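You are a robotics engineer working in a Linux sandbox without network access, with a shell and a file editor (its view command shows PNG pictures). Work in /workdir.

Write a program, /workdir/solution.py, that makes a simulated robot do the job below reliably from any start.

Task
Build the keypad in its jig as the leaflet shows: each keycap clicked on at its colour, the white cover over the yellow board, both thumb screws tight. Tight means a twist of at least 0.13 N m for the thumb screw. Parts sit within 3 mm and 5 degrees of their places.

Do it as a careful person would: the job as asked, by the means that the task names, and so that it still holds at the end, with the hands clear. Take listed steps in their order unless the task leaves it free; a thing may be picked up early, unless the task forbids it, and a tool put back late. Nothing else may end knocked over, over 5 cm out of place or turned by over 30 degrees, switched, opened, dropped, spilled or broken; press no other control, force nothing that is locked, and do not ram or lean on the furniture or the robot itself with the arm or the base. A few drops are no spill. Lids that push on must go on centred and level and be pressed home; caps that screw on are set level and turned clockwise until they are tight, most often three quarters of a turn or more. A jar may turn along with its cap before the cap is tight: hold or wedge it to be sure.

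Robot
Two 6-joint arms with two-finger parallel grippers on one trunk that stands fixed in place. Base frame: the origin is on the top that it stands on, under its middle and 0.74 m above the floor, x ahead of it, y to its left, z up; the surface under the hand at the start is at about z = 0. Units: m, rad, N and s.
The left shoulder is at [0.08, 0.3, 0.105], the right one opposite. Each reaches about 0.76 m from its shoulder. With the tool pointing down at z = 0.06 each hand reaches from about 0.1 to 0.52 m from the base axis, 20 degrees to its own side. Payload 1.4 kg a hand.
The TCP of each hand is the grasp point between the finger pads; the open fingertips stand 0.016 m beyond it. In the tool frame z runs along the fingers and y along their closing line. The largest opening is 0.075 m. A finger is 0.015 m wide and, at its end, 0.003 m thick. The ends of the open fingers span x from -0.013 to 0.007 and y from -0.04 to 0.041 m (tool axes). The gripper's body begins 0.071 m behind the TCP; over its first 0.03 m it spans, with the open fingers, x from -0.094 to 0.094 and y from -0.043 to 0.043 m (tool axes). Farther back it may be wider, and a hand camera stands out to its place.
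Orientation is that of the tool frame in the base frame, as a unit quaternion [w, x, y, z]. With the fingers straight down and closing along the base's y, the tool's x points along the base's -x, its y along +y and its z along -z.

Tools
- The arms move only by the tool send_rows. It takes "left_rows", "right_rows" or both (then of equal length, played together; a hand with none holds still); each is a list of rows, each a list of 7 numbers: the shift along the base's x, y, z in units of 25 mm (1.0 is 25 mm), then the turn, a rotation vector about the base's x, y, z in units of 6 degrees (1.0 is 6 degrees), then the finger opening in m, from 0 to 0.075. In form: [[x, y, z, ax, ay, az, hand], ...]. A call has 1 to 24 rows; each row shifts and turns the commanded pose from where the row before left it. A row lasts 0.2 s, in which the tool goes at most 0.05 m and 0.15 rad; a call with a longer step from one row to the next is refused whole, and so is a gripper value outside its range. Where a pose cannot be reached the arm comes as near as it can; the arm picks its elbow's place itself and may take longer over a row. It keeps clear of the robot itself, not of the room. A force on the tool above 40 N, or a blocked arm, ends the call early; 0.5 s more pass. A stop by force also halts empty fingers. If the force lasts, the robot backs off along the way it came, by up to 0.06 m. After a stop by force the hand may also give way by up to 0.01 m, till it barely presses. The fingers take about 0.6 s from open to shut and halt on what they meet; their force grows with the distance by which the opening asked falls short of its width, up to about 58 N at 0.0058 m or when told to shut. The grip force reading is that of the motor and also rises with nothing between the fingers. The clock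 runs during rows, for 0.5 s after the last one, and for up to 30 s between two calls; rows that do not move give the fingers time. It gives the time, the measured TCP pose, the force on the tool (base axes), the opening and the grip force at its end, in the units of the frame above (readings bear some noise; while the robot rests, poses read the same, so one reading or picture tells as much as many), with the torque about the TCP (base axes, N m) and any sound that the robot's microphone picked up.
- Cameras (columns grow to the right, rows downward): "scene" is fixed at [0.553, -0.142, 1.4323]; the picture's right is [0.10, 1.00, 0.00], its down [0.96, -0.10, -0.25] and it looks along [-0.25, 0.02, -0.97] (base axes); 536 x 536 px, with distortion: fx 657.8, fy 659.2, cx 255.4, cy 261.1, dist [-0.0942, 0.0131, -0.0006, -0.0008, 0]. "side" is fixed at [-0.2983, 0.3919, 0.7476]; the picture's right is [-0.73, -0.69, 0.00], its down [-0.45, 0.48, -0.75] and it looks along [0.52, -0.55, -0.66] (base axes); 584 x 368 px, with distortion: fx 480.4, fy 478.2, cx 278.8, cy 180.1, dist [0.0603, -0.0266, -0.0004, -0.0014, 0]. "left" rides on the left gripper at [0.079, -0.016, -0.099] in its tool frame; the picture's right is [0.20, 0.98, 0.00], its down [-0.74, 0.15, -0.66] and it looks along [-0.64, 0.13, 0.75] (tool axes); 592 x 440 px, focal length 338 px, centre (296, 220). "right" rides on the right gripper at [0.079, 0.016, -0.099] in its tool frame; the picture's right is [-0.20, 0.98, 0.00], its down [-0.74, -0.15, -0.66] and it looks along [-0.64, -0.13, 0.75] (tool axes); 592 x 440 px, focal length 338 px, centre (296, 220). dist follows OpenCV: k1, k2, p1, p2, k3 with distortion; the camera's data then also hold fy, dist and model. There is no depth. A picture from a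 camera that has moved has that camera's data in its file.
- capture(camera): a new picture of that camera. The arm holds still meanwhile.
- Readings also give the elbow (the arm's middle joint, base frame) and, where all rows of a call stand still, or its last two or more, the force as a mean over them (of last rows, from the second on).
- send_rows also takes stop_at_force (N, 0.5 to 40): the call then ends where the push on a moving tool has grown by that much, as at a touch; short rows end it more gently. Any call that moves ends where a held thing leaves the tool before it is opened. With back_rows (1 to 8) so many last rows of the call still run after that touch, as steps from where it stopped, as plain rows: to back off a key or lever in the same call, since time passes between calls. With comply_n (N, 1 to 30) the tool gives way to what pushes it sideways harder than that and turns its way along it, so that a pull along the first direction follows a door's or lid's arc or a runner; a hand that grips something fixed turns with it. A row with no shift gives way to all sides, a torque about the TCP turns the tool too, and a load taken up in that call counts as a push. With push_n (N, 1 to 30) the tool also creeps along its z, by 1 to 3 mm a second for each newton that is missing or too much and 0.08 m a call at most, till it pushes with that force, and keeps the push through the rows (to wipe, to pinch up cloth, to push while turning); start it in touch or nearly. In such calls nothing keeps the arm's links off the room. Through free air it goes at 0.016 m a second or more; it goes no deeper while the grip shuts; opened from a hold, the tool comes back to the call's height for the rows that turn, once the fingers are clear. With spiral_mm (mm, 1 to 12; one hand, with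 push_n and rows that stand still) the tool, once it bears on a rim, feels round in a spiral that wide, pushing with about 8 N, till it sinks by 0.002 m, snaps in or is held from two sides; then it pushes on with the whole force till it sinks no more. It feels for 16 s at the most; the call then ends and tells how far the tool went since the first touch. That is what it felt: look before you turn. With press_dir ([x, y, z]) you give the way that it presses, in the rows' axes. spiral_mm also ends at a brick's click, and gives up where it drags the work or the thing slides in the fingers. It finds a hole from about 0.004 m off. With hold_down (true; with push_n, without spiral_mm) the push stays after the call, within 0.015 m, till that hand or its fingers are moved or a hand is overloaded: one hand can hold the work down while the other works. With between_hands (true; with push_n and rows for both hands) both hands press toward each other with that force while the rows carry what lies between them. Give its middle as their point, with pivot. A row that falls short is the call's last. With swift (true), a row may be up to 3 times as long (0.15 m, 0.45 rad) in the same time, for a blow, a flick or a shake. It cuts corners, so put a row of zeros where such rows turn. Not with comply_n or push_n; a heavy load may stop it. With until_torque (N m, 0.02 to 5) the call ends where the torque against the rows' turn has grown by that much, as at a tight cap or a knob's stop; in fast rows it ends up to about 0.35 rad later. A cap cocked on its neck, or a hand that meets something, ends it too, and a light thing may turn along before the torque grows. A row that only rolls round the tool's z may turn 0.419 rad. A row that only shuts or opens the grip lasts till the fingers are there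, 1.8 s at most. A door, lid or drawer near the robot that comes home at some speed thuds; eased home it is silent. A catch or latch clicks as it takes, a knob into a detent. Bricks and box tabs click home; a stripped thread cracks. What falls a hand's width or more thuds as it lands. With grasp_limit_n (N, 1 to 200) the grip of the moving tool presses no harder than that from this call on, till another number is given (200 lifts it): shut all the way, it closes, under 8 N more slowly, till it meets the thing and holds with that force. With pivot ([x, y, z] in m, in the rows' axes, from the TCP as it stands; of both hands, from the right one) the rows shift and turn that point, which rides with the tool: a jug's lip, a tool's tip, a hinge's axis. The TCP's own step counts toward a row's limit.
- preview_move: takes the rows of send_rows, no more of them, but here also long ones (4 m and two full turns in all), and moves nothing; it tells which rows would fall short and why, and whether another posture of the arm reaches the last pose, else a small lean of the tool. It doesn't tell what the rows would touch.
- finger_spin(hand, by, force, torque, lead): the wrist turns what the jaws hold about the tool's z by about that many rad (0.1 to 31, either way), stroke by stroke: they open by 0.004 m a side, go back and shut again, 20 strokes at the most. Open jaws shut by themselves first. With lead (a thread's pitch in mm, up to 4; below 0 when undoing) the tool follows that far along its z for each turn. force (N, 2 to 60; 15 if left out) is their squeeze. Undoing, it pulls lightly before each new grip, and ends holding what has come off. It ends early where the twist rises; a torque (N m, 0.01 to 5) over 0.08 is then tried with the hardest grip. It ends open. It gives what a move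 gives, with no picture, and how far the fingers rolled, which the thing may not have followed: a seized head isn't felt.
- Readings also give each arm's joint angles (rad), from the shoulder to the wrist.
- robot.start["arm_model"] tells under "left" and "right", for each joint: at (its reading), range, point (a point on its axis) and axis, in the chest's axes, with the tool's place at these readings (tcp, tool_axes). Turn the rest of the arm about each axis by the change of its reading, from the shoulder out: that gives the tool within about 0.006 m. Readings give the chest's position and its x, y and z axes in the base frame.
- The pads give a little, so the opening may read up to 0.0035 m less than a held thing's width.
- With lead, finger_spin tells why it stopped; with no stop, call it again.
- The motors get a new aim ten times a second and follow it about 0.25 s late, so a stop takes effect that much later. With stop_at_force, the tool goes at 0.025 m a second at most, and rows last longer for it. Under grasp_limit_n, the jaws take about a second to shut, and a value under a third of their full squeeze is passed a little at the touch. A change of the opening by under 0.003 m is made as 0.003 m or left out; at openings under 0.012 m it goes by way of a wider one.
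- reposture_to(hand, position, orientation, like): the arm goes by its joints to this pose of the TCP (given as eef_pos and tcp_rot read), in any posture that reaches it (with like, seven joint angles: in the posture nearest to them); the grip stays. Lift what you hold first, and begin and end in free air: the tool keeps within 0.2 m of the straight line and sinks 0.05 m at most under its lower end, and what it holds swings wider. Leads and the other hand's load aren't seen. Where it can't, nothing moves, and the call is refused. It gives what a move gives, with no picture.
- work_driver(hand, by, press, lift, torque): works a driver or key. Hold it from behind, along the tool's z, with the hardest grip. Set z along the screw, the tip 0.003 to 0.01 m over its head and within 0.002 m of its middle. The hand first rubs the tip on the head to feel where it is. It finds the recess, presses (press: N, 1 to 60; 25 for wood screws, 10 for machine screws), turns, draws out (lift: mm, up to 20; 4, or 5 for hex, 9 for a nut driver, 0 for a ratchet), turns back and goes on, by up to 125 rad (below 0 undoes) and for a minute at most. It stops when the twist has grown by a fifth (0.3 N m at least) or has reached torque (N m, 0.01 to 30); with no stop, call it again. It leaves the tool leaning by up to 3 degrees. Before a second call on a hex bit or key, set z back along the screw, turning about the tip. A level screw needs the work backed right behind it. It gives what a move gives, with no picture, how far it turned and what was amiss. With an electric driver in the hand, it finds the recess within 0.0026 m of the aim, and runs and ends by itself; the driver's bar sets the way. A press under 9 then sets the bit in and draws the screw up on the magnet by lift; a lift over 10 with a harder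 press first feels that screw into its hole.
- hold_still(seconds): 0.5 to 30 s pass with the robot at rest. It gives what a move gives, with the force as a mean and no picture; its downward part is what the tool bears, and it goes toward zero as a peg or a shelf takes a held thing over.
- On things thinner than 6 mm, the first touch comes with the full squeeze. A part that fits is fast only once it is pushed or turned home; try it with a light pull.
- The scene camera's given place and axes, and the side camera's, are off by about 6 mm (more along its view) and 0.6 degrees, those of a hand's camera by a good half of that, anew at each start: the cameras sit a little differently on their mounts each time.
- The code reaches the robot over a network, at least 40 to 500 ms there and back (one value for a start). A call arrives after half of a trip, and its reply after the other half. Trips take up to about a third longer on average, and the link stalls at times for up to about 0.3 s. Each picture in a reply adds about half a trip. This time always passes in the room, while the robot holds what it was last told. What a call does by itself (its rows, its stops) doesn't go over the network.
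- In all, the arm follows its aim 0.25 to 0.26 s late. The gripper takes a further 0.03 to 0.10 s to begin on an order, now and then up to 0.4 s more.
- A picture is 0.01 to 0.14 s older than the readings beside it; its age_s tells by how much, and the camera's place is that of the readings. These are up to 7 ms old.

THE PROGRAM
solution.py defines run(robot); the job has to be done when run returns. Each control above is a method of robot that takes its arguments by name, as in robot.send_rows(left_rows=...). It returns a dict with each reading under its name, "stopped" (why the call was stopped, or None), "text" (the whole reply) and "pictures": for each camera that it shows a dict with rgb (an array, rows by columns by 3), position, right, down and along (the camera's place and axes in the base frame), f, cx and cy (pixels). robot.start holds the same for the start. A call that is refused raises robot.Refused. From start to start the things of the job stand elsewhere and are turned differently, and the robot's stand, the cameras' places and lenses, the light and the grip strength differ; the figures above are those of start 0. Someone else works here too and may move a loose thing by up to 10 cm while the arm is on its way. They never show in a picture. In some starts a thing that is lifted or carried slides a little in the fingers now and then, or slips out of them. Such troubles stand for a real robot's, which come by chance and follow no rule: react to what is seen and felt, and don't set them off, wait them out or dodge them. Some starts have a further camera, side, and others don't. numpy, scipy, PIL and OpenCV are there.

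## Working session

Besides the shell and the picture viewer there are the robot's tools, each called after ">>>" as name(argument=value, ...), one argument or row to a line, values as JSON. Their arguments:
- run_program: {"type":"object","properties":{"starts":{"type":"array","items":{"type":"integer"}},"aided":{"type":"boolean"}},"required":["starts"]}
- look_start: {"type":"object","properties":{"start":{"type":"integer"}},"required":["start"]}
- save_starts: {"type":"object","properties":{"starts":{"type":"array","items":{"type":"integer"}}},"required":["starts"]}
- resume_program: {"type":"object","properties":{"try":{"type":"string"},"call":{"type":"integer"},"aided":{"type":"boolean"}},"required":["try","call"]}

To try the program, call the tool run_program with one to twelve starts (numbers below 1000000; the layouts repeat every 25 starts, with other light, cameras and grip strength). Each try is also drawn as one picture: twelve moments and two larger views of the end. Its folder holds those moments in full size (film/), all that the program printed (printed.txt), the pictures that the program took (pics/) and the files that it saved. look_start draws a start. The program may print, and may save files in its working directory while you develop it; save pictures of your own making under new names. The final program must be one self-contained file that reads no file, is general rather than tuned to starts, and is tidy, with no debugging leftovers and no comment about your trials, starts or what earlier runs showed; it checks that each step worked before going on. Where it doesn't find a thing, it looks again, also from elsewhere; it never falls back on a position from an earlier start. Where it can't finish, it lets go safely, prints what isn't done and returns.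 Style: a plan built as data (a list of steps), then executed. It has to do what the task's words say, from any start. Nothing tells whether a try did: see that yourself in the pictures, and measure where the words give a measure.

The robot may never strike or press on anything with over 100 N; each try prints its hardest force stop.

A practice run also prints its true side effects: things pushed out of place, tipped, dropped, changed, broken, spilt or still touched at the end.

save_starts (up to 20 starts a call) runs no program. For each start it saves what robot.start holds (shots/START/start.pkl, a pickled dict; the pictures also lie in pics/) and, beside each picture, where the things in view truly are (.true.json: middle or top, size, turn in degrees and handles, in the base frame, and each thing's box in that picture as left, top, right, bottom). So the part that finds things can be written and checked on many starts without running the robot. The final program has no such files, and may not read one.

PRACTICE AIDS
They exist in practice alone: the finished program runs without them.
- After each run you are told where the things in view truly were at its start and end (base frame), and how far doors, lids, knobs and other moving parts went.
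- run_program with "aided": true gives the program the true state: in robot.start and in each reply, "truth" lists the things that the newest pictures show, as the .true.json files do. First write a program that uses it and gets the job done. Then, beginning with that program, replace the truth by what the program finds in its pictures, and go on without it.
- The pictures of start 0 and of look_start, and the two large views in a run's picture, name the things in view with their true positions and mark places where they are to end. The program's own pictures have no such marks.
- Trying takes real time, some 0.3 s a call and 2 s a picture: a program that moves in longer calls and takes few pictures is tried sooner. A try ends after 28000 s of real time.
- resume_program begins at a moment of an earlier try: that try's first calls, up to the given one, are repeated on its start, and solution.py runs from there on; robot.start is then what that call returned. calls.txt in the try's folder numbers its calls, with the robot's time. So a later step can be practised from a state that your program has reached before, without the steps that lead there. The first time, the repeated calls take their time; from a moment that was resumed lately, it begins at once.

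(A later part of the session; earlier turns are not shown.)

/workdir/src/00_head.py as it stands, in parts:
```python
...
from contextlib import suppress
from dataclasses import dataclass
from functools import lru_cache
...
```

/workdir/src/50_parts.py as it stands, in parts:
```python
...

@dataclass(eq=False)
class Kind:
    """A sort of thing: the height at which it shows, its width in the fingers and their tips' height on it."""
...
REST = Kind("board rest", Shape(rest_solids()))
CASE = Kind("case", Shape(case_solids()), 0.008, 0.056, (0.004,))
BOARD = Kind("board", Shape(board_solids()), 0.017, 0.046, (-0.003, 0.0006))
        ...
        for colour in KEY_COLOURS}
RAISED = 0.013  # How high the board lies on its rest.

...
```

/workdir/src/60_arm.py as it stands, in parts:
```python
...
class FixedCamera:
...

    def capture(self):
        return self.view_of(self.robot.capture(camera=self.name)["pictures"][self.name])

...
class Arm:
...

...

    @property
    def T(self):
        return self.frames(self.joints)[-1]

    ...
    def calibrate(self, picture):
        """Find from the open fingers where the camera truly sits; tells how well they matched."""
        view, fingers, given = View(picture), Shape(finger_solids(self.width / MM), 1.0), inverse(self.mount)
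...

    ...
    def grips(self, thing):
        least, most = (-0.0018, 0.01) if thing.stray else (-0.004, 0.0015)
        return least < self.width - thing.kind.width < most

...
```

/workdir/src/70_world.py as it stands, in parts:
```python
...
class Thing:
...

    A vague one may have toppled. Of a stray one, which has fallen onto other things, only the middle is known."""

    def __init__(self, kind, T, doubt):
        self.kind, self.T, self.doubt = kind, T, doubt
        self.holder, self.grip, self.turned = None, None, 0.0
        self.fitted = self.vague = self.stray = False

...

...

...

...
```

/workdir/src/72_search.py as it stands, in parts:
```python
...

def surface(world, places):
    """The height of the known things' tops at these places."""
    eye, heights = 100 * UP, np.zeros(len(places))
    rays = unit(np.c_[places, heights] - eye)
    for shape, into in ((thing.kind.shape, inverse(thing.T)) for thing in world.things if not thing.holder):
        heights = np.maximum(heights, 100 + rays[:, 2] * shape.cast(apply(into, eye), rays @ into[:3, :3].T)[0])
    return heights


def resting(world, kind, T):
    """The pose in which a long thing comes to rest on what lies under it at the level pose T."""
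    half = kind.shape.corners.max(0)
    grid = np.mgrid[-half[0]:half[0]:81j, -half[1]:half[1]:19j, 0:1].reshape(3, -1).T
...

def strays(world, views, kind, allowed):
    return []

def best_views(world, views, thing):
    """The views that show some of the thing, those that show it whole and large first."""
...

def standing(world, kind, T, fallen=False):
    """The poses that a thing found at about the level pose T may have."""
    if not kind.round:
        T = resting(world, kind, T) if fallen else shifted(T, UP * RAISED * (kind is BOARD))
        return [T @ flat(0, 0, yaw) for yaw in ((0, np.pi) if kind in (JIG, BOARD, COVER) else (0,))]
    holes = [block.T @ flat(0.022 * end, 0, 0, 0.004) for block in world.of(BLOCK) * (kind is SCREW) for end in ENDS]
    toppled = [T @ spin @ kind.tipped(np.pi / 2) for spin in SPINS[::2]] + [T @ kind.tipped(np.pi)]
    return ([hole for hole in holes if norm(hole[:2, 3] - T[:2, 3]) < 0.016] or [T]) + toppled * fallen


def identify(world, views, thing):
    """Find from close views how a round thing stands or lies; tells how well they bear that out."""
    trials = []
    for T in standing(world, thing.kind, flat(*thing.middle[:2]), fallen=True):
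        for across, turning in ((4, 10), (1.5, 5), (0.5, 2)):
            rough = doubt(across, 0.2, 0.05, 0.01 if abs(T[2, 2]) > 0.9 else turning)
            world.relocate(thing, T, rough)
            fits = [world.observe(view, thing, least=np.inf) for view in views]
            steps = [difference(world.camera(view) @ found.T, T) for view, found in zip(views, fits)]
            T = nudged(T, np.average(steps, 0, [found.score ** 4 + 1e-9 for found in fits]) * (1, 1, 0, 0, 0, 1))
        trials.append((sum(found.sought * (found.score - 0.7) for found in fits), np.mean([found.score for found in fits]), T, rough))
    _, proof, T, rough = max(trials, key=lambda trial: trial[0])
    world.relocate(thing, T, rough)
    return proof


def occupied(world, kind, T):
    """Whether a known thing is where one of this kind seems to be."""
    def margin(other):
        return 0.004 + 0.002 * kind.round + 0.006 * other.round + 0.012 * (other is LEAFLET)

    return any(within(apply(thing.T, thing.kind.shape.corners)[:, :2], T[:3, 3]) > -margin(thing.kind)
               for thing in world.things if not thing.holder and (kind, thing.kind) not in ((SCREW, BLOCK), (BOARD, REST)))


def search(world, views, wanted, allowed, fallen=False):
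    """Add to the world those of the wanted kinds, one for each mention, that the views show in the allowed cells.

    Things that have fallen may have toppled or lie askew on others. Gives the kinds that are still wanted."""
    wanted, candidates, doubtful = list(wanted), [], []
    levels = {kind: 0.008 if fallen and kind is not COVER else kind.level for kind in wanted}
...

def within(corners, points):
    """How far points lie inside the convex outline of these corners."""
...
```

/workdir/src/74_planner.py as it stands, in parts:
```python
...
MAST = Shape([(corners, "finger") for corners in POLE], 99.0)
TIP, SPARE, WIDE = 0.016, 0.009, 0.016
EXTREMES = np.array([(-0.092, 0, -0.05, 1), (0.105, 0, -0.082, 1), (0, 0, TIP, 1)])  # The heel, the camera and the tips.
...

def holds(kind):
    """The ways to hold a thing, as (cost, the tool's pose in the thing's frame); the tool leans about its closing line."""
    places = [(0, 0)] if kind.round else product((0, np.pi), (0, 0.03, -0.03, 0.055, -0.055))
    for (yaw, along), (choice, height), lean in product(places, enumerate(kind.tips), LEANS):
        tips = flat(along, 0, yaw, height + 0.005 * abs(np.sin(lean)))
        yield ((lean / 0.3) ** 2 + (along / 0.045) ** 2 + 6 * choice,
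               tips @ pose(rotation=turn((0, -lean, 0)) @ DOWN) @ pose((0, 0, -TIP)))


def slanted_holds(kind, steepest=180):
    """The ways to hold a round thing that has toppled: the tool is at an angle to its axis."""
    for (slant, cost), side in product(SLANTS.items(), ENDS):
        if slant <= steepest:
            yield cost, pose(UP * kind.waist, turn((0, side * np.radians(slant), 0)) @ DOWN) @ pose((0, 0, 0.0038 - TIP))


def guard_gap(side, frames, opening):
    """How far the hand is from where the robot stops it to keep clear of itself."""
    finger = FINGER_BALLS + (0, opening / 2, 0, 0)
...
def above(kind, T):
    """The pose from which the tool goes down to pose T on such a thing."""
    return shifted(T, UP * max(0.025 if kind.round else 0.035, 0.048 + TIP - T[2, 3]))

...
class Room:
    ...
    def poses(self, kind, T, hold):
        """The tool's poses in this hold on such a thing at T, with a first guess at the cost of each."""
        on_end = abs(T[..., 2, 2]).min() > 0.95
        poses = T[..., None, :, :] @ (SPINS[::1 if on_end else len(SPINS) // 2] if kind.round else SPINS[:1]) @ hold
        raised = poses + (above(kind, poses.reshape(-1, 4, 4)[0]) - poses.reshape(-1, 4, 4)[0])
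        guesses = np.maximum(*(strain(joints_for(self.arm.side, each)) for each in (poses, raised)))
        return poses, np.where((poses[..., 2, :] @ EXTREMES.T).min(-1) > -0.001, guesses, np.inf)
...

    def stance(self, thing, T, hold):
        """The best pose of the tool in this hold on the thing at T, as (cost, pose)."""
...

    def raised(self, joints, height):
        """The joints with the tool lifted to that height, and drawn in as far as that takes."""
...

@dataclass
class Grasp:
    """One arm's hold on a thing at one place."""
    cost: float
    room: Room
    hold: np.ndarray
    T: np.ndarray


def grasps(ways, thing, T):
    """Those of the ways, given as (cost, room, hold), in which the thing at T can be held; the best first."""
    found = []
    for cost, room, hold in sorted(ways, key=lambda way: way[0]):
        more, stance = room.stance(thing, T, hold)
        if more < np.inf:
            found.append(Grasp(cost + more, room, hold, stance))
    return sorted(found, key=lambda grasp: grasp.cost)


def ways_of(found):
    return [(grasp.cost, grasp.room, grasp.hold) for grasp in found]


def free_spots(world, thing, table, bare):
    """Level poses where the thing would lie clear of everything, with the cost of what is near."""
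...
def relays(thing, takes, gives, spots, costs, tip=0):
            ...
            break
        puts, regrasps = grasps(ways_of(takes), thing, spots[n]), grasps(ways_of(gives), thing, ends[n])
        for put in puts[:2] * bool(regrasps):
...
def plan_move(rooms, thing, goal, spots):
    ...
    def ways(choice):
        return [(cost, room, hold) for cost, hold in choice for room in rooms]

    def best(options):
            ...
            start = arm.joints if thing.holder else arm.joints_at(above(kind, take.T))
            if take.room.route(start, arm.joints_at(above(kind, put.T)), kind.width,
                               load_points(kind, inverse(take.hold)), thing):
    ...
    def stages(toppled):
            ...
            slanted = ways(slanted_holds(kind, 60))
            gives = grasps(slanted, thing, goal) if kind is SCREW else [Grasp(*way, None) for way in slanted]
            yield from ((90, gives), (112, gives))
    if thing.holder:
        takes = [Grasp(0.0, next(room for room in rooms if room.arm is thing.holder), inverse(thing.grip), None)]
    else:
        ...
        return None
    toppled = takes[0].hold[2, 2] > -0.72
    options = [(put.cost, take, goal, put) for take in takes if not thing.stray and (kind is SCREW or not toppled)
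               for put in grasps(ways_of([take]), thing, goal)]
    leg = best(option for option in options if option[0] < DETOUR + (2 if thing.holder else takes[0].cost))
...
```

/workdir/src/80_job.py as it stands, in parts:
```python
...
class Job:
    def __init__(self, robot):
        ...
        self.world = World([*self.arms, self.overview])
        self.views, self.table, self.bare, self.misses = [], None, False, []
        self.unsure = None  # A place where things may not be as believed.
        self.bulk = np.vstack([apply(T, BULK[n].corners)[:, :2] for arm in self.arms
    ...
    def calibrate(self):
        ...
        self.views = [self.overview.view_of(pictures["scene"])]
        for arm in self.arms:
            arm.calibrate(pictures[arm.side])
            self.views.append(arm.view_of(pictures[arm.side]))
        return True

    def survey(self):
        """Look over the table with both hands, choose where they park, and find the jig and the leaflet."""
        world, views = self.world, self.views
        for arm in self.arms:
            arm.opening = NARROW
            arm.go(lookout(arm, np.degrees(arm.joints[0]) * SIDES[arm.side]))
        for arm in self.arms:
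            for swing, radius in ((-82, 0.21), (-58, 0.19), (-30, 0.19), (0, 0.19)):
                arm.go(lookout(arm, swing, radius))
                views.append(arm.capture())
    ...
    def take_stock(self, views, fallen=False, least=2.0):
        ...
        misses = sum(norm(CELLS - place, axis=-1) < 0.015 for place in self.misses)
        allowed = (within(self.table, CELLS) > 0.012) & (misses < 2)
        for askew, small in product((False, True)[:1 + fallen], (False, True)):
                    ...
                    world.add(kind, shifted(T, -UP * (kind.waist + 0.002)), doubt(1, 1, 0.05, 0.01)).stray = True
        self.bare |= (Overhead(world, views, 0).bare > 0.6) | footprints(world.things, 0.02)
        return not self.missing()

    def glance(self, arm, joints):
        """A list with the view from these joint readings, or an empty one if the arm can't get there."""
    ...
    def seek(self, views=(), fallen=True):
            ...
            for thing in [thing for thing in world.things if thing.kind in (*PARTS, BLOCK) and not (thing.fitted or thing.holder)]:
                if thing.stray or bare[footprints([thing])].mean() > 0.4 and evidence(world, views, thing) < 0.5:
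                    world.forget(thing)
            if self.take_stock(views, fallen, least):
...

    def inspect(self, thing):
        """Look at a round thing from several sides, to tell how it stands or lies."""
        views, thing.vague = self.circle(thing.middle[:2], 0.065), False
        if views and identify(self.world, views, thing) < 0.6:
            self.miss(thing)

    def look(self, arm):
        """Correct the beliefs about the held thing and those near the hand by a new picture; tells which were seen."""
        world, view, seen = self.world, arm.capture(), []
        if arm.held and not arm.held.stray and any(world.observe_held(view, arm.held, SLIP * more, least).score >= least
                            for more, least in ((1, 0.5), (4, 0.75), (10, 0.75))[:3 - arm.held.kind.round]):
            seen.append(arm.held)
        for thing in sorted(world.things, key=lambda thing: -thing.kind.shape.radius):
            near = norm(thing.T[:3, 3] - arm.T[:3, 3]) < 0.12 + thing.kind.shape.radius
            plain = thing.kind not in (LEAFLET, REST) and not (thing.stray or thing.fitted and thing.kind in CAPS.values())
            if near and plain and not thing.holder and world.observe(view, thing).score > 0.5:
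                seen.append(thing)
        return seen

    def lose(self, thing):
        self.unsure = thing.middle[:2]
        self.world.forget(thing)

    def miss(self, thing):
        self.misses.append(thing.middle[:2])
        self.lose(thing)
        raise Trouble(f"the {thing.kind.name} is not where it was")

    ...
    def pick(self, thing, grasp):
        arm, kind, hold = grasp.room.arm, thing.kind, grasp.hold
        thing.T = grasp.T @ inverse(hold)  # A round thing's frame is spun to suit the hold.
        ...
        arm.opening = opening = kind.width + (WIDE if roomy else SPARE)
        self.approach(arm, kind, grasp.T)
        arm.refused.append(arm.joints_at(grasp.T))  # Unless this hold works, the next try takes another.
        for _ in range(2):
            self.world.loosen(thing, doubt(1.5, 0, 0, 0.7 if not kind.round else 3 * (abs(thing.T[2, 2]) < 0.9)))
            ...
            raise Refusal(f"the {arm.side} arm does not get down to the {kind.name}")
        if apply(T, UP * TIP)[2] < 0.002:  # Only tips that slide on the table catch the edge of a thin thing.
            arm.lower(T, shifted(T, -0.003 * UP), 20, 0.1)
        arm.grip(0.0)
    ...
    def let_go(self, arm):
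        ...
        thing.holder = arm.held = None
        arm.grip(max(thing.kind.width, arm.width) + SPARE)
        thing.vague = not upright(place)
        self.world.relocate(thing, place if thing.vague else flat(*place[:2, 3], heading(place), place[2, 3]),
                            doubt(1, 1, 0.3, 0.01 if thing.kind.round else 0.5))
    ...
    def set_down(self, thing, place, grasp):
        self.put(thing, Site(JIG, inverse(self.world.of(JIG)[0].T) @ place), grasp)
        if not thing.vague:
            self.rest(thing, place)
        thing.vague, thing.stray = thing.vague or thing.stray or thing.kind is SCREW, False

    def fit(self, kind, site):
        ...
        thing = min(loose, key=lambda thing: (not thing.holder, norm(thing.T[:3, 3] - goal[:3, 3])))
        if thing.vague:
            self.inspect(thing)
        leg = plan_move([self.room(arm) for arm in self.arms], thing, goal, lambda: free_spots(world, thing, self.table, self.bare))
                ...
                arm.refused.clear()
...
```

View /workdir/runs/037_start107/film.png

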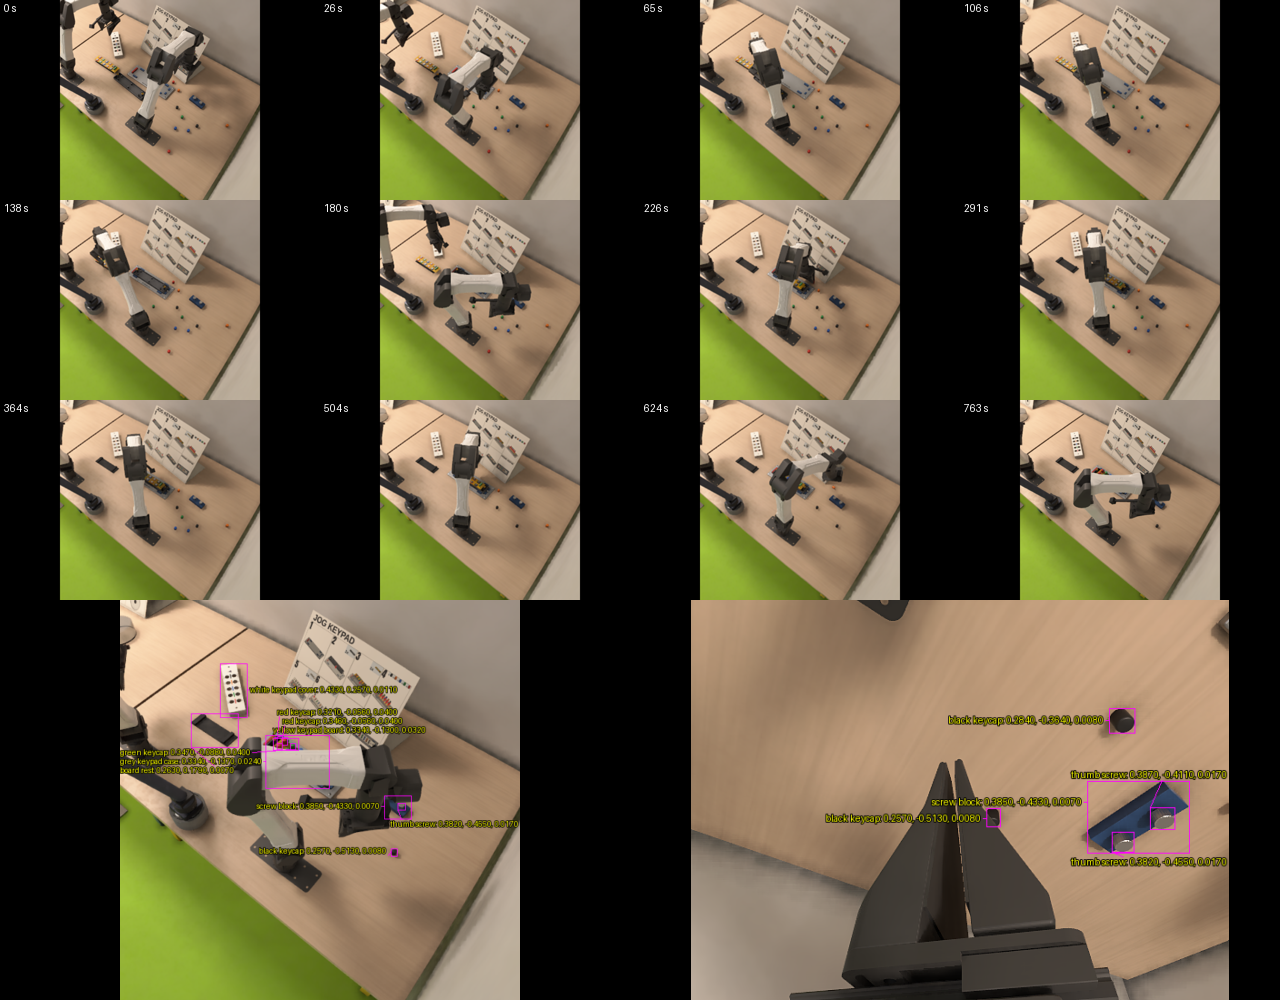

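```bash
cd /workdir/dev; cat ed.py; cat > _e.py <<'E'
from ed import *
# ---- parts
between('50','@dataclass(eq=False)\nclass Kind:','    @property\n    def round','''@dataclass
class Bite:
    """Where the fingers close on a thing: its width there, their tips' height, their openings and places along it."""
    width: float
    tips: float
    openings: tuple
    places: tuple = (0.0,)


@dataclass(eq=False)
class Kind:
    """A sort of thing, the height at which it shows, and its bites, the best first."""
    name: str
    shape: Shape
    level: float = 0.008
    bites: tuple = ()
    waist: float = 0.0  # The height of the middle of a round thing's barrel.

    @property
    def width(self):
        return self.bites[0].width

''')
between('50','CASE = Kind(','RAISED =','''ALONG = (0.0, 0.03, -0.03, 0.055, -0.055)
CASE = Kind("case", Shape(case_solids()), 0.008,  # By its walls, or by its middle posts.
            (Bite(0.056, 0.004, (0.072, 0.065), ALONG), Bite(0.0378, 0.0135, (0.047,))))
BOARD = Kind("board", Shape(board_solids()), 0.017,  # By its edges, or by a pair of switches.
             (Bite(0.046, -0.003, (0.062, 0.055), ALONG), Bite(0.0369, 0.003, (0.043,), (-0.01, 0.022))))
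COVER = Kind("cover", Shape(cover_solids()), 0.025, [Bite(0.056, tips, (0.072, 0.065), ALONG) for tips in (0.008, 0.017)])
SCREW = Kind("thumb screw", Shape(screw_solids(), 1.0), 0.025, [Bite(0.018, 0.015, (0.034, 0.027))], 0.018)
CAPS = {colour: Kind(colour + " keycap", Shape(cap_solids(colour), 1.0), 0.008, [Bite(0.015, 0.007, (0.031, 0.024))], 0.008)
        for colour in KEY_COLOURS}
''')
# ---- arm
between('60','        """Find from the open fingers where','    def capture(self):\n        return self.view_of(self.robot.capture(camera=self.side)','''        """Find from the open fingers where the camera truly sits; tells whether they matched."""
        view, fingers, given = View(picture), Shape(finger_solids(self.width / MM), 1.0), inverse(self.mount)
        view.free[300:] = 0
        prior, reaches = np.diag(doubt(5, 5, 0.25, 0.25) ** -2), (12, 10, 8, 6, 4, 3, 2)
        found = max((fit(view, fingers, shifted(given, offset), prior, (), reaches, given)
                     for offset in product((0, -0.006, 0.006), repeat=3)), key=lambda found: found.score)
        if found.score > 0.7:
            self.mount = inverse(found.T)
        return found.score > 0.7

''')
sub('60','''        return least < self.width - thing.kind.width < most''','''        return thing.bite.width + least < self.width < thing.kind.width + most''')
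sub('70','''    A vague one may have toppled. Of a stray one, which has fallen onto other things, only the middle is known."""''',
'''    A vague one has to be inspected where it lies. Of a stray one, askew on other things, only the middle is known."""''')
sub('70','self.holder, self.grip, self.turned = None, None, 0.0','self.holder, self.grip, self.bite, self.turned = None, None, None, 0.0')
# ---- planner
sub('74','TIP, SPARE, WIDE = 0.016, 0.009, 0.016','TIP = 0.016')
between('74','def holds(kind):','def guard_gap','''def holds(kind):
    """The ways to hold a thing, as (cost, bite, the tool's pose in the thing's frame); it leans about its closing line."""
    for choice, bite in enumerate(kind.bites):
        for yaw, along, lean in product((0, np.pi)[:2 - kind.round], bite.places, LEANS):
            tips = flat(along, 0, yaw, bite.tips + 0.005 * abs(np.sin(lean)))
            yield ((lean / 0.3) ** 2 + (along / 0.045) ** 2 + 6 * choice, bite,
                   tips @ pose(rotation=turn((0, -lean, 0)) @ DOWN) @ pose((0, 0, -TIP)))


def slanted_holds(kind, steepest=180):
    """The ways to hold a round thing that has toppled: with the tool at an angle to its axis, or a keycap by its ends."""
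    turns = [(cost, (0, side * np.radians(slant), 0)) for slant, cost in SLANTS.items() for side in ENDS if slant <= steepest]
    turns += [(3.0, (side * np.pi / 2, 0, 0)) for side in ENDS if steepest > 90 and kind is not SCREW]
    for cost, vector in turns:
        yield cost, kind.bites[0], pose(UP * kind.waist, turn(vector) @ DOWN) @ pose((0, 0, 0.0038 - TIP))


''')
sub('74','''    """The pose from which the tool goes down to pose T on such a thing."""
    return shifted(T, UP * max(0.025 if kind.round else 0.035, 0.048 + TIP - T[2, 3]))''',
'''    """The pose from which the tool goes down to pose T on such a thing, square to its closing line."""
    return shifted(T, (UP - T[:3, 1] * T[2, 1]) * max(0.025 if kind.round else 0.035, 0.048 + TIP - T[2, 3]))''')
sub('74','''        on_end = abs(T[..., 2, 2]).min() > 0.95
        poses = T[..., None, :, :] @ (SPINS[::1 if on_end else len(SPINS) // 2] if kind.round else SPINS[:1]) @ hold
        raised = poses + (above(kind, poses.reshape(-1, 4, 4)[0]) - poses.reshape(-1, 4, 4)[0])
''','''        all_round = max(abs(T[..., 2, 2]).min(), abs(hold[2, 1])) > 0.95
        poses = T[..., None, :, :] @ (SPINS[::1 if all_round else len(SPINS) // 2] if kind.round else SPINS[:1]) @ hold
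        first = poses.reshape(-1, 4, 4)[0]
        raised = poses + (pose(UP * norm(above(kind, first) - first)) - np.eye(4))
''')
between('74','    def stance(self, thing, T, hold):','    def raised(','''    def stance(self, thing, T, hold, opening):
        """The best pose of the tool in this hold on the thing at T, as (cost, pose)."""
        poses, guesses = self.poses(thing.kind, T, hold)
        best = np.inf, None
        for n in np.argsort(guesses):
            if guesses[n] > min(best[0] - 0.1, 5):
                break
            cost = self.cost(thing, poses[n], opening)
            best = (cost, poses[n]) if cost < best[0] else best
        return best

''')
between('74','@dataclass\nclass Grasp:','def free_spots','''@dataclass
class Grasp:
    """One arm's hold on a thing, and the pose of its tool for that at one place."""
    room: Room
    cost: float
    bite: Bite
    hold: np.ndarray
    T: np.ndarray = None


def grasps(ways, thing, T):
    """Those of the grasps in which the thing can be held at T, with the cost of that added; the best first."""
    stances = ((way, *way.room.stance(thing, T, way.hold, min(way.bite.openings))) for way in ways)
    return sorted((replace(way, cost=way.cost + more, T=stance) for way, more, stance in stances if more < np.inf),
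                  key=lambda grasp: grasp.cost)


''')
sub('00','from dataclasses import dataclass','from dataclasses import dataclass, replace')
sub('74','grasps(ways_of(takes), thing, spots[n]), grasps(ways_of(gives), thing, ends[n])','grasps(takes, thing, spots[n]), grasps(gives, thing, ends[n])')
sub('74','return [(cost, room, hold) for cost, hold in choice for room in rooms]','return [Grasp(room, *way) for way in choice for room in rooms]')
sub('74','arm.joints_at(above(kind, put.T)), kind.width,','arm.joints_at(above(kind, put.T)), take.bite.width,')
sub('74','if kind is SCREW else [Grasp(*way, None) for way in slanted]','if kind is SCREW else slanted')
sub('74','[Grasp(0.0, next(room for room in rooms if room.arm is thing.holder), inverse(thing.grip), None)]','[Grasp(room, 0.0, thing.bite, inverse(thing.grip)) for room in rooms if room.arm is thing.holder]')
sub('74','if not thing.stray and (kind is SCREW or not toppled)\n               for put in grasps(ways_of([take]), thing, goal)]','if not thing.vague and (kind is SCREW or not toppled)\n               for put in grasps([take], thing, goal)]')
sub('74','''    toppled = takes[0].hold[2, 2] > -0.72''','''    toppled = takes[0].hold[2, 2] > -0.72''')
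# ---- search
between('72','def surface(world','def resting(','''def surface(world, places):
    """The height, at these places, of what another thing could lie on."""
    eye, heights = 100 * UP, np.zeros(len(places))
    rays = unit(np.c_[places, heights] - eye)
    for thing in world.things:
        if thing.fitted or not (thing.holder or thing.kind.round or thing.kind is LEAFLET):
            into = inverse(thing.T)
            heights = np.maximum(heights, 100 + rays[:, 2] * thing.kind.shape.cast(apply(into, eye), rays @ into[:3, :3].T)[0])
    return heights


''')
between('72','def strays(','def best_views','''def strays(world, views, kind):
    """Where on the jig the views show a round thing's colour in place of what is known, as (clearness, pose)."""
    on = footprints(world.of(JIG), 0.006)
    heights, total = np.zeros(on.shape, np.float32), np.zeros(on.shape + (2,), np.float32)
    heights[on] = surface(world, CELLS[on])
    heights = cv2.dilate(heights, cv2.getStructuringElement(cv2.MORPH_ELLIPSE, (5, 5)))
    points, colour = np.c_[CELLS[on], heights[on] + kind.width / 2], tone(0.8 * PALETTES[0, kind.shape.materials[0]])
    for view in views:
        seen = apply(inverse(world.camera(view)), points)
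        pixels, far = view.pixels(seen), norm(seen, axis=1)
        depth, expected = render(view, world.scene(view), unit(seen), PALETTES)
        shown = view.shows(pixels) & (seen[:, 2] > 0) & (depth > far - 0.008)
        if shown.sum() > 200:
            tones = tone(view.sample(pixels))
            tones -= np.median((tones - expected[0])[shown], 0)
            odds = np.clip((norm(tones - expected, axis=2).min(0) - norm(tones - colour, axis=1)) / 0.25, -1, 1)
            total[on] += np.c_[odds, far ** 0] * (shown * (view.focal[0] / far / 1000) ** 2)[:, None]
    total = cv2.GaussianBlur(total, (0, 0), 1.2)
    for score, T in peaks([(0, on * total[..., 0] / (total[..., 1] + 1))], CELLS, 4, 0.015):
        yield score, shifted(T, UP * heights.flat[norm(CELLS - T[:2, 3], axis=-1).argmin()])


''')
between('72','def standing(','def occupied','''def standing(world, kind, T, fallen=False):
    """The poses that a thing found at about the level pose T may have."""
    if not kind.round:
        poses = [shifted(T, UP * RAISED * (kind is BOARD))] * (kind is BOARD or not fallen)
        poses += [resting(world, kind, T)] if fallen else []
        return [T @ flat(0, 0, yaw) for T in poses for yaw in ((0, np.pi) if kind in (JIG, BOARD, COVER) else (0,))]
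    holes = [block.T @ flat(0.022 * end, 0, 0, 0.004) for block in world.of(BLOCK) * (kind is SCREW) for end in ENDS]
    holes = [hole for hole in holes if norm(hole[:2, 3] - T[:2, 3]) < 0.016]
    if not fallen:
        return holes or [T]
    heights = surface(world, T[:2, 3] + 0.004 * SLABS[:9, :2]).round(3)
    ways = [np.eye(4), kind.tipped(np.pi)] + [spin @ kind.tipped(np.pi / 2) for spin in SPINS[::2]]
    return holes + [flat(*T[:2, 3], 0, z) @ way for z in {heights.min(), heights.max()} for way in ways]


def socket_shows(world, views, T):
    """Whether a keycap that stands on end at T is dark in the middle of its upper face."""
    top, shades = flat(*T[:2, 3], 0, apply(T, UP * 0.008)[2] + 0.008), []
    for view in views:
        pixels = view.pixels(apply(inverse(world.camera(view)) @ top, np.vstack([SLABS[:9] * (r, r, 0) for r in (0.001, 0.005)])))
        if view.shows(pixels).all():
            middle, rim = view.sample(pixels).sum(1).reshape(2, -1)
            shades.append(middle.min() / np.median(rim))
    return bool(shades) and np.median(shades) < 0.65


def identify(world, views, thing):
    """Find from close views how a round thing stands or lies; tells how well they bear that out."""
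    kind, trials = thing.kind, []
    for T in standing(world, kind, flat(*thing.middle[:2]), fallen=True):
        for across, turning in ((4, 10), (1.5, 5), (0.5, 2)):
            rough = doubt(across, 0.2, 0.05, 0.01 if abs(T[2, 2]) > 0.9 else turning)
            world.relocate(thing, T, rough)
            fits = [world.observe(view, thing, least=np.inf) for view in views]
            steps = [difference(world.camera(view) @ found.T, T) for view, found in zip(views, fits)]
            T = nudged(T, np.average(steps, 0, [found.score ** 4 + 1e-9 for found in fits]) * (1, 1, 0, 0, 0, 1))
        scores = [found.score for found in fits if found.sought] or [0.0]
        trials.append((sum(found.sought * (found.score - 0.7) for found in fits), np.mean(scores), T, rough))
    _, proof, T, rough = max(trials, key=lambda trial: trial[0] if trial[1] else -np.inf)
    if kind is not SCREW and abs(T[2, 2]) > 0.9 and socket_shows(world, views, T) == upright(T):
        T = T @ kind.tipped(np.pi)
    world.relocate(thing, T, rough)
    return proof


''')
between('72','def search(','def within','''def candidates(world, views, kinds, allowed, fallen):
    """Places where things of these kinds may be, as (likeness, kind, level pose)."""
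    free = allowed & ~footprints(thing for thing in world.things if not thing.holder and thing.kind is not REST)
    for level in {kind.level for kind in kinds} | ({0.008} if fallen and kinds else set()):
        overhead = Overhead(world, views, level, free)
        for kind in (kind for kind in kinds if level == kind.level or fallen and level == 0.008):
            yield from ((score, kind, T) for score, T in overhead.places(kind) if score > 0.25 - 0.1 * fallen)
    for kind in (kind for kind in kinds if fallen and kind.round):
        yield from ((score, kind, T) for score, T in strays(world, views, kind) if score > 0.1)
    yield from ((0.8, SCREW, block.T @ flat(0.022 * end, 0)) for block in world.of(BLOCK) for end in ENDS)


def search(world, views, wanted, allowed, fallen=False):
    """Add to the world those of the wanted kinds, one for each mention, that the views show in the allowed cells.

    Things that have fallen may have toppled or lie askew on others. Gives the kinds that are still wanted."""
    wanted, likely, doubtful = list(wanted), list(candidates(world, views, set(wanted), allowed, fallen)), []
    for queue, least in ((likely, 0.75), (doubtful, 0.55)):
        for score, kind, T in sorted(queue, key=lambda candidate: -candidate[0]):
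            if kind not in wanted or (kind.round or not fallen) and not T[2, 3] and occupied(world, kind, T):
                continue
            if kind.round:
                rough = doubt(4, 0.2, 0.05, 0.01 + 8 * fallen)
            else:
                rough = doubt(7, 5, 5, 4) if fallen else doubt(20 if kind is JIG else 7, 0.2, 0.05, 4)
            poses, thing, tried = standing(world, kind, T, fallen), world.add(kind, T, rough), []
            for thing.T in poses:
                tried.append((evidence(world, views, thing), thing.T))
            proof, thing.T = max(tried, key=lambda trial: trial[0])
            if proof < least:
                world.forget(thing)
                doubtful += [(proof, kind, T)] * (queue is likely and proof >= 0.55)
                continue
            wanted.remove(kind)
            for view in best_views(world, views, thing):
                world.observe(view, thing)
            for height in (0, RAISED)[:1 + (kind is BOARD)] * (fallen and not kind.round):
                if abs(thing.T[2, 3] - height) < 0.0015 and tilt(thing.T) < 0.025:
                    world.relocate(thing, flat(*thing.T[:2, 3], heading(thing.T), height), doubt(1.5, 0.2, 0.05, 1))
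    return wanted


''')
# ---- job
sub('80','''        self.views, self.table, self.bare, self.misses = [], None, False, []
''','''        self.views, self.table, self.bare, self.misses, self.lost = [], None, False, [], {}
''')
between('80','        for arm in self.arms:\n            arm.calibrate(','    def survey','''        for arm in self.arms:
            picture, swing = pictures[arm.side], np.degrees(arm.joints[0]) * SIDES[arm.side]
            for inward in (0, 15, 30, 45, None):
                if arm.calibrate(picture):
                    break
                if inward is None:
                    raise Trouble(f"the {arm.side} camera does not show the fingers")
                arm.opening = OPEN
                arm.go(lookout(arm, swing - inward))
                picture = self.robot.capture(camera=arm.side)["pictures"][arm.side]
            self.views.append(arm.view_of(picture))
        return True

''')
between('80','        allowed = (within(self.table, CELLS) > 0.012)','        self.bare |=','''        reach = np.min([norm(CELLS - shoulder(side)[:2], axis=-1) for side in SIDES], 0)
        allowed = (within(self.table, CELLS) > 0.012) & (misses < 2) & (reach < 0.66)
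        block = [BLOCK] * (SCREW in self.missing() and not world.of(BLOCK))
        search(world, views, [kind for kind in self.missing() if not kind.round] + block, allowed, fallen)
        search(world, views, [kind for kind in self.missing() if kind.round], allowed, fallen)
        for kind in (kind for kind in self.missing() if kind.round and least < 1):
            score, T = next(strays(world, views, kind))
            if score > least:
                world.add(kind, T, doubt(1, 1, 0.05, 0.01)).stray = True
        for thing in (thing for thing in world.things[:] if thing not in known):
            thing.vague = fallen and thing.kind.round
            if thing.kind is CASE:
                self.orient(thing, views)
            under = [rest for rest in world.of(REST) if norm(rest.T[:2, 3] - thing.T[:2, 3]) < 0.04]
            if thing.kind is BOARD and abs(thing.T[2, 3] - RAISED) < 0.001 and tilt(thing.T) < 0.01 and not under:
                for rest in world.of(REST):
                    world.forget(rest)
                world.add(REST, flat(*thing.T[:2, 3], heading(thing.T)), doubt(1, 0.2, 0.05, 1))
''')
sub('80','''    def glance(self''','''    def orient(self, case, views):
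        """Tell at which end the case has its cable gland: by the views, and by how it lay before it was lost."""
        views, before = best_views(self.world, views, case), self.lost.pop(CASE, np.zeros((4, 4)))[:3, 0]
        case.T = max(case.T, case.T @ flat(0, 0, np.pi),
                     key=lambda T: gland_evidence(self.world, views, T) + 0.05 * before @ T[:3, 0])

    def glance(self''')
sub('80','''evidence(world, views, thing) < 0.5:
                    world.forget(thing)''','''evidence(world, views, thing) < 0.5:
                    self.lose(thing)''')
between('80','    def inspect(self','    def look(self','''    def inspect(self, thing):
        """Look at a thing from several sides, to tell how it stands or lies."""
        world, kind, middle = self.world, thing.kind, thing.middle
        views, thing.vague = self.circle(middle[:2], middle[2] + (0.057 if kind.round else 0.12)), False
        if kind is CASE:
            self.orient(thing, views)
        if not views or not kind.round:
            return
        proof = identify(world, views, thing)
        thing.stray = proof < 0.75 and surface(world, middle[None, :2])[0] > 0
        if thing.stray:  # Its colour has to tell where it is.
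            world.relocate(thing, pose(-UP), doubt(1, 1, 0.05, 0.01))
            score, T = next(strays(world, views, kind))
            thing.T, thing.vague = shifted(T, -0.002 * UP), True
            proof += score > 0.25
        if proof < 0.6:
            self.miss(thing)

''')
sub('80','''        self.unsure = thing.middle[:2]
        self.world.forget(thing)''','''        self.unsure, self.lost[thing.kind] = thing.middle[:2], thing.place
        self.world.forget(thing)''')
between('80','        arm, kind, hold = grasp.room.arm','        self.approach(arm, kind, grasp.T)\n        arm.refused.append','''        arm, kind, hold, bite = grasp.room.arm, thing.kind, grasp.hold, grasp.bite
        thing.T, thing.bite = grasp.T @ inverse(hold), bite  # A round thing's frame is spun to suit the hold.
        roomy = grasp.room.gaps(arm.joints_at(grasp.T), max(bite.openings), without=thing).min() > 0.005
        arm.opening = opening = max(bite.openings) if roomy else min(bite.openings)
''')
sub('80','''        if apply(T, UP * TIP)[2] < 0.002:  # Only tips that slide on the table catch the edge of a thin thing.
            arm.lower(T, shifted(T, -0.003 * UP), 20, 0.1)''','''        if bite is not kind.bites[0]:  # A shallow bite takes all the depth that there is.
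            arm.lower(T, shifted(T, -0.003 * thing.T[:3, 2]), TOUCH, 0.1)''')
sub('80','''        arm.refused.append(arm.joints_at(grasp.T))
        raise Trouble(f"the {kind.name} does not go home")''','''        thing.vague = True
        raise Trouble(f"the {kind.name} does not go home")''')
sub('80','''        arm.grip(max(thing.kind.width, arm.width) + SPARE)
        thing.vague = not upright(place)
        self.world.relocate(thing, place if thing.vague else flat(*place[:2, 3], heading(place), place[2, 3]),''','''        arm.grip(min(max(*thing.bite.openings[-1:], arm.width + 0.006), OPEN))
        thing.vague |= not upright(place)
        self.world.relocate(thing, flat(*place[:2, 3], heading(place), place[2, 3]) if upright(place) else place,''')
sub('80','max(*thing.bite.openings[-1:], arm.width + 0.006)','max(min(thing.bite.openings), arm.width + 0.006)')
sub('80','''        if not thing.vague:
            self.rest(thing, place)
        thing.vague, thing.stray = thing.vague or thing.stray or thing.kind is SCREW, False''','''        if upright(thing.T):
            self.rest(thing, place)
        thing.vague, thing.stray = thing.vague or thing.kind is SCREW, False''')
sub('80','''        if thing.vague:
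            self.inspect(thing)''','''        if thing.vague and not thing.holder:
            self.inspect(thing)''')
sub('80','''            self.unsure = None if thing.holder else thing.middle[:2]
            raise Trouble(f"there is no way''','''            if not thing.holder:
                self.lose(thing)
            raise Trouble(f"there is no way''')
sub('80','next(holds(SCREW))[1]','next(holds(SCREW))[2]')
sub('80','grasps([(0.0, self.room(arm), inverse(thing.grip))], thing, spot)','grasps([Grasp(self.room(arm), 0.0, thing.bite, inverse(thing.grip))], thing, spot)')
sub('80','''        elif place is not goal:''','''        elif place is not goal:''')
E
python3 _e.py; grep -n "SPARE\|WIDE\|ways_of\|\.tips" ../src/*.py *.py | cut -c1-140 | grep -v "^_e\|^e[0-9]" | head
```

```text
def sub(f,a,b,n=1):
    f=f if '/' in f else __import__('glob').glob(f'/workdir/src/{f}*')[0]
    s=open(f).read(); assert s.count(a)>=1,(f,a); assert n==0 or s.count(a)==n,(f,a,s.count(a)); open(f,'w').write(s.replace(a,b))
def between(f,a,b,new):
    f=f if '/' in f else __import__('glob').glob(f'/workdir/src/{f}*')[0]
    s=open(f).read(); i=s.index(a); j=s.index(b,i) if b else len(s); open(f,'w').write(s[:i]+new+s[j:])
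../src/74_planner.py:26:            tips = flat(along, 0, yaw, bite.tips + 0.005 * abs(np.sin(lean)))
topple.py:16:                    for p in grasps(ways_of([t]),thing,P): opts.append((p.cost+costs[n]+rng.random(),t,P,p))
```

```bash
cd /workdir/dev; cat > _e.py <<'E'
from ed import *
sub('80','''            if not thing.holder:
                self.lose(thing)
            raise Trouble(f"there is no way''','''            thing.vague = thing.stray
            if not thing.holder:
                self.miss(thing, "is out of reach")
            raise Trouble(f"there is no way''')
sub('80','''    def miss(self, thing):''','''    def miss(self, thing, reason="is not where it was"):''')
sub('80','''f"the {thing.kind.name} is not where it was"''','''f"the {thing.kind.name} {reason}"''')
sub('/workdir/dev/topple.py','grasps(ways_of([t])','grasps(([t])')
E
python3 _e.py; cat >> ck.py <<'E'
Thing.bite=None; Thing.stray=False; Job.lost={}
E
cat > ts.py <<'E'
exec(open('/workdir/dev/sk.py').read())
if '-v' not in sys.argv: evidence=_ev; Overhead.places=_pl
for spec in [a for a in sys.argv[1:] if a!='-v']:
    for f in sorted(glob.glob(f'/workdir/runs/{spec.split(":")[0]}/seek*{(spec+":").split(":")[1]}.pkl')):
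        run=f.split('/')[-2]; n=int(f[-8:-4]); job,views,least,truths=load_seek(run,n); w=job.world; known=list(w.things); t0=time.time()
        job.lost=dict(job.__dict__.get('lost',{})); job.take_stock(views,True,least)
        for a in job.arms: a.refused.clear()
        out=[]
        for t in w.things:
            if t in known or t.kind is REST: continue
            goal=[job.place(s[2][1]) for s in PLAN if s[2][:1]==(t.kind,) and w.of(s[2][1].base)][0] if t.kind is not BLOCK else None
            v=t.vague; t.vague=t.stray
            leg=goal is not None and plan_move([job.room(a) for a in job.arms],t,goal,lambda: free_spots(w,t,job.table,job.bare))
            out.append(f'{t.kind.name} {fm(t.T)}'+' STRAY'*t.stray+(f' bite {leg[0].bite.width} cost {leg[0].cost:.1f} direct {leg[1] is goal}' if leg else ' NO WAY'))
        print(run[4:],n,len(views),[(k,[(x['centre'],x['yaw'],x['tilt']) for x in v]) for k,v in truths.items()],'->',*out,'missing',[k.name for k in job.missing()],f'{time.time()-t0:.0f}s',flush=True)
E
(python3 ts.py 037_start12\* 037_start11\* > /tmp/o1 2>&1 &  python3 ts.py 037_start10\* 037_start14\* > /tmp/o2 2>&1; wait); cat /tmp/o1 /tmp/o2 | cut -c1-330
```

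```text
start120 58 3 [('case', [([0.176, 0.146, 0.016], -94.0, 0)]), ('red keycap', [([0.248, 0.044, 0.008], -143.0, 0)])] -> case [178.0 152.9 -1.1 yaw -94.2 tilt 1.8] bite 0.056 cost 1.1 direct True red keycap [255.1 41.7 -0.0 yaw 0.6 tilt 0.0] bite 0.015 cost 0.0 direct True missing [] 7s
start120 82 3 [('case', [([0.235, 0.138, 0.016], -92.0, 0)])] -> case [237.3 146.0 -2.9 yaw -92.3 tilt 1.1] bite 0.056 cost 3.0 direct True missing [] 5s
start120 119 3 [('case', [([0.24, 0.14, 0.016], -97.0, 0)])] -> case [243.8 150.3 0.0 yaw -97.2 tilt 0.0] bite 0.056 cost 0.6 direct True missing [] 5s
start122 45 3 [('case', [([0.248, 0.137, 0.02], -85.0, 6)]), ('thumb screw', [([0.509, -0.085, 0.013], -79.0, 0)])] -> case [245.8 145.5 6.0 yaw -84.3 tilt 4.8] bite 0.056 cost 1.2 direct True thumb screw [298.3 108.5 8.9 yaw 5.9 tilt 90.0] NO WAY missing [] 16s
start123 46 3 [('case', [([0.278, 0.152, 0.023], -127.0, 5)])] -> case [275.5 160.2 8.4 yaw 53.6 tilt 4.4] bite 0.056 cost 0.9 direct True missing [] 6s
start123 60 3 [('case', [([0.278, 0.152, 0.023], -127.0, 5)])] -> case [276.6 159.4 7.4 yaw -126.3 tilt 5.0] bite 0.056 cost 1.0 direct True missing [] 5s
start123 314 3 [('board', [([0.307, 0.363, 0.011], -131.0, 14)])] -> board [298.8 368.7 4.4 yaw -131.1 tilt 13.7] bite 0.0369 cost 8.1 direct True missing [] 10s
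start124 46 3 [('case', [([0.262, 0.153, 0.02], -90.0, 9)])] -> case [268.0 162.0 3.5 yaw -90.3 tilt 8.2] bite 0.056 cost 2.0 direct True missing [] 6s
start113 45 3 [('case', [([0.236, 0.209, 0.016], -80.0, 0)])] -> case [224.0 215.0 0.0 yaw -79.9 tilt 0.0] bite 0.056 cost 0.0 direct True missing [] 5s
start113 90 3 [('board', [([0.232, 0.479, 0.015], -74.0, 25)])] -> board [219.5 480.6 9.6 yaw -73.5 tilt 24.8] bite 0.0369 cost 7.7 direct True missing [] 10s
start100 47 3 [('case', [([0.257, -0.07, 0.022], -24.0, 3)])] -> case [251.4 -68.8 9.7 yaw 156.3 tilt 2.1] bite 0.056 cost 0.1 direct True missing [] 7s
start101 46 3 [('case', [([0.215, 0.072, 0.021], -89.0, 10)])] -> case [222.5 78.2 5.3 yaw 91.2 tilt 9.6] bite 0.056 cost 0.8 direct False missing [] 7s
start103 45 3 [('case', [([0.248, 0.171, 0.016], -91.0, 0)])] -> case [258.4 183.5 0.0 yaw -91.2 tilt 0.0] bite 0.056 cost 2.0 direct True missing [] 5s
start103 110 3 [('red keycap', [([0.403, 0.229, 0.008], -107.0, 180)])] -> red keycap [415.7 237.0 0.0 yaw -0.4 tilt 0.0] bite 0.015 cost 0.3 direct True missing [] 2s
start107 45 3 [('case', [([0.243, -0.068, 0.016], -95.0, 0)])] -> case [247.1 -65.6 0.0 yaw -95.2 tilt 0.0] bite 0.056 cost 0.6 direct True missing [] 5s
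start107 93 3 [('board', [([0.268, 0.172, 0.019], -89.0, 0)])] -> board [273.9 167.3 13.0 yaw -90.2 tilt 0.0] bite 0.046 cost 1.9 direct True missing [] 11s
start107 139 3 [('red keycap', [([0.403, -0.169, 0.008], 28.0, 0)])] -> red keycap [407.1 -176.0 -0.0 yaw 0.3 tilt 0.0] bite 0.015 cost 0.4 direct True missing [] 3s
start107 225 3 [('green keycap', [([0.349, -0.309, 0.008], 96.0, 0)])] -> green keycap [350.5 -315.3 -0.0 yaw -1.3 tilt 0.0] bite 0.015 cost 0.0 direct True missing [] 2s
start107 327 3 [('orange keycap', [([0.458, -0.362, 0.008], -6.0, 90)])] -> orange keycap [458.6 -378.5 7.5 yaw 96.8 tilt 90.0] NO WAY missing [] 1s
start143 92 3 [('case', [([0.245, -0.102, 0.021], -75.0, 5)])] -> case [249.4 -96.1 4.5 yaw -74.2 tilt 4.2] bite 0.056 cost 0.5 direct True missing [] 5s
start143 137 3 [('board', [([0.293, 0.093, 0.021], -61.0, 2)])] -> board [295.8 93.9 14.6 yaw -60.4 tilt 1.9] bite 0.046 cost 0.4 direct True missing [] 10s
start143 239 3 [('green keycap', [([0.377, -0.199, 0.016], -85.0, 0)])] -> green keycap [382.8 -197.3 8.0 yaw 0.9 tilt 0.0] bite 0.015 cost 8.3 direct True missing [] 2s
start143 283 16 [('green keycap', [([0.377, -0.199, 0.016], -85.0, 0)])] -> green keycap [390.3 -196.3 15.5 yaw -165.5 tilt 90.0] bite 0.015 cost 5.6 direct False missing [] 5s
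```

```bash
cd /workdir/dev; python3 ts.py -v 037_start122:45 | grep -v "evidence case\|^case" | awk '/evidence/{if($NF!=""){c++; split($0,a,"] "); if (a[2]+0>0.6) print}; next}1' | cut -c1-200 | head -20; grep STOCK ../runs/037_start122/log.txt | head -1 | grep -o "thumb screw [^|]*"; cat > /tmp/a.py <<'E'
exec(open('/workdir/dev/sk.py').read())
job,views,least,truths=load_seek('037_start107',327); w=job.world
K=CAPS['orange']; t=w.add(K,flat(0.4598,-0.3711,np.arctan2(.99,.11))@K.tipped(np.pi/2),doubt(1,1,1,1))
room=job.room(job.arms[1]); room.arm.refused.clear()
for c,b,h in list(slanted_holds(K))[-2:]:
    P,g=room.poses(K,t.T,h)
    for T,gg in zip(P,g):
        if gg<np.inf:
            j=room.arm.joints_at(T); G=room.gaps(j,0.024,without=t); print(T[:3,2],round(gg,1),'slack',round(slack(j),3),round(slack(room.arm.joints_at(above(K,T))),3),'gap',G.argmin(),round(G.min()*1e3,1))
ims=[]
for run,n in (('037_start123',46),('037_start101',46),('037_start122',45)):
    job,views,least,truths=load_seek(run,n); evidence=_ev; Overhead.places=_pl; search(job.world,views,[CASE],True,True); c=job.world.of(CASE)[0]
    for v in views:
        for e in (1,-1):
            p=v.pixels(apply(inverse(job.world.camera(v))@c.T,(0.128*e,0,0.008))).astype(int)
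            if 20<p[0]<570 and 20<p[1]<420: ims.append(cv2.resize(cv2.getRectSubPix(v.rgb[:,:,::-1].copy(),(60,60),(float(p[0]),float(p[1]))),None,fx=3,fy=3,interpolation=cv2.INTER_CUBIC))
mont(ims,'/tmp/v.png',6,1.0)
E
python3 /tmp/a.py | grep -v "evidence\|^case"
```

```text
thumb screw [(0.84, '[111.0 213.0 0.0 yaw 0.0 tilt 0.0]'), (0.77, '[108.0 312.0 0.0 yaw 0.0 tilt 0.0]'), (0.77, '[108.0 360.0 0.0 yaw 0.0 tilt 0.0]')]
thumb screw [(0.8, '[474.0 -159.0 0.0 yaw 0.0 tilt 0.0]'), (0.72, '[252.0 273.0 0.0 yaw 0.0 tilt 0.0]'), (0.72, '[462.0 -138.0 0.0 yaw 0.0 tilt 0.0]')]
start122 45 3 [('case', [([0.248, 0.137, 0.02], -85.0, 6)]), ('thumb screw', [([0.509, -0.085, 0.013], -79.0, 0)])] -> case [245.8 145.5 6.0 yaw -84.3 tilt 4.8] bite 0.056 cost 1.2 direct True thumb s
thumb screw [402.1 -12.7 -0.0 yaw -0.0 tilt 0.0] 
thumb screw [507.1 -84.2 -0.0 yaw -0.0 tilt 0.0] 
[ 0.5  -0.06 -0.87] 199.4 slack -1.029 -1.029 gap 8 2.3
[ 0.26 -0.03 -0.97] 200.0 slack -1.031 -1.031 gap 8 -1.4
[ 0. -0. -1.] 202.7 slack -1.039 -1.039 gap 8 -4.7
[-0.26  0.03 -0.97] 206.4 slack -1.051 -1.051 gap 8 -21.0
[-0.5   0.06 -0.87] 210.8 slack -1.064 -1.064 gap 8 -32.4
[-0.7   0.08 -0.71] 215.5 slack -1.078 -1.078 gap 8 -33.7
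[ 0.7  -0.08 -0.71] 0.0 slack 0.703 0.814 gap 2 -4.1
[ 0.5  -0.06 -0.87] 0.0 slack 1.015 1.052 gap 8 -19.6
[ 0.26 -0.03 -0.97] 0.0 slack 0.832 0.667 gap 8 -33.4
[ 0. -0. -1.] 0.0 slack 0.429 0.266 gap 8 -36.0
[-0.26  0.03 -0.97] 49.2 slack -0.043 -0.315 gap 8 -38.0
[-0.5   0.06 -0.87] 82.6 slack -0.457 -0.538 gap 8 -37.7
```

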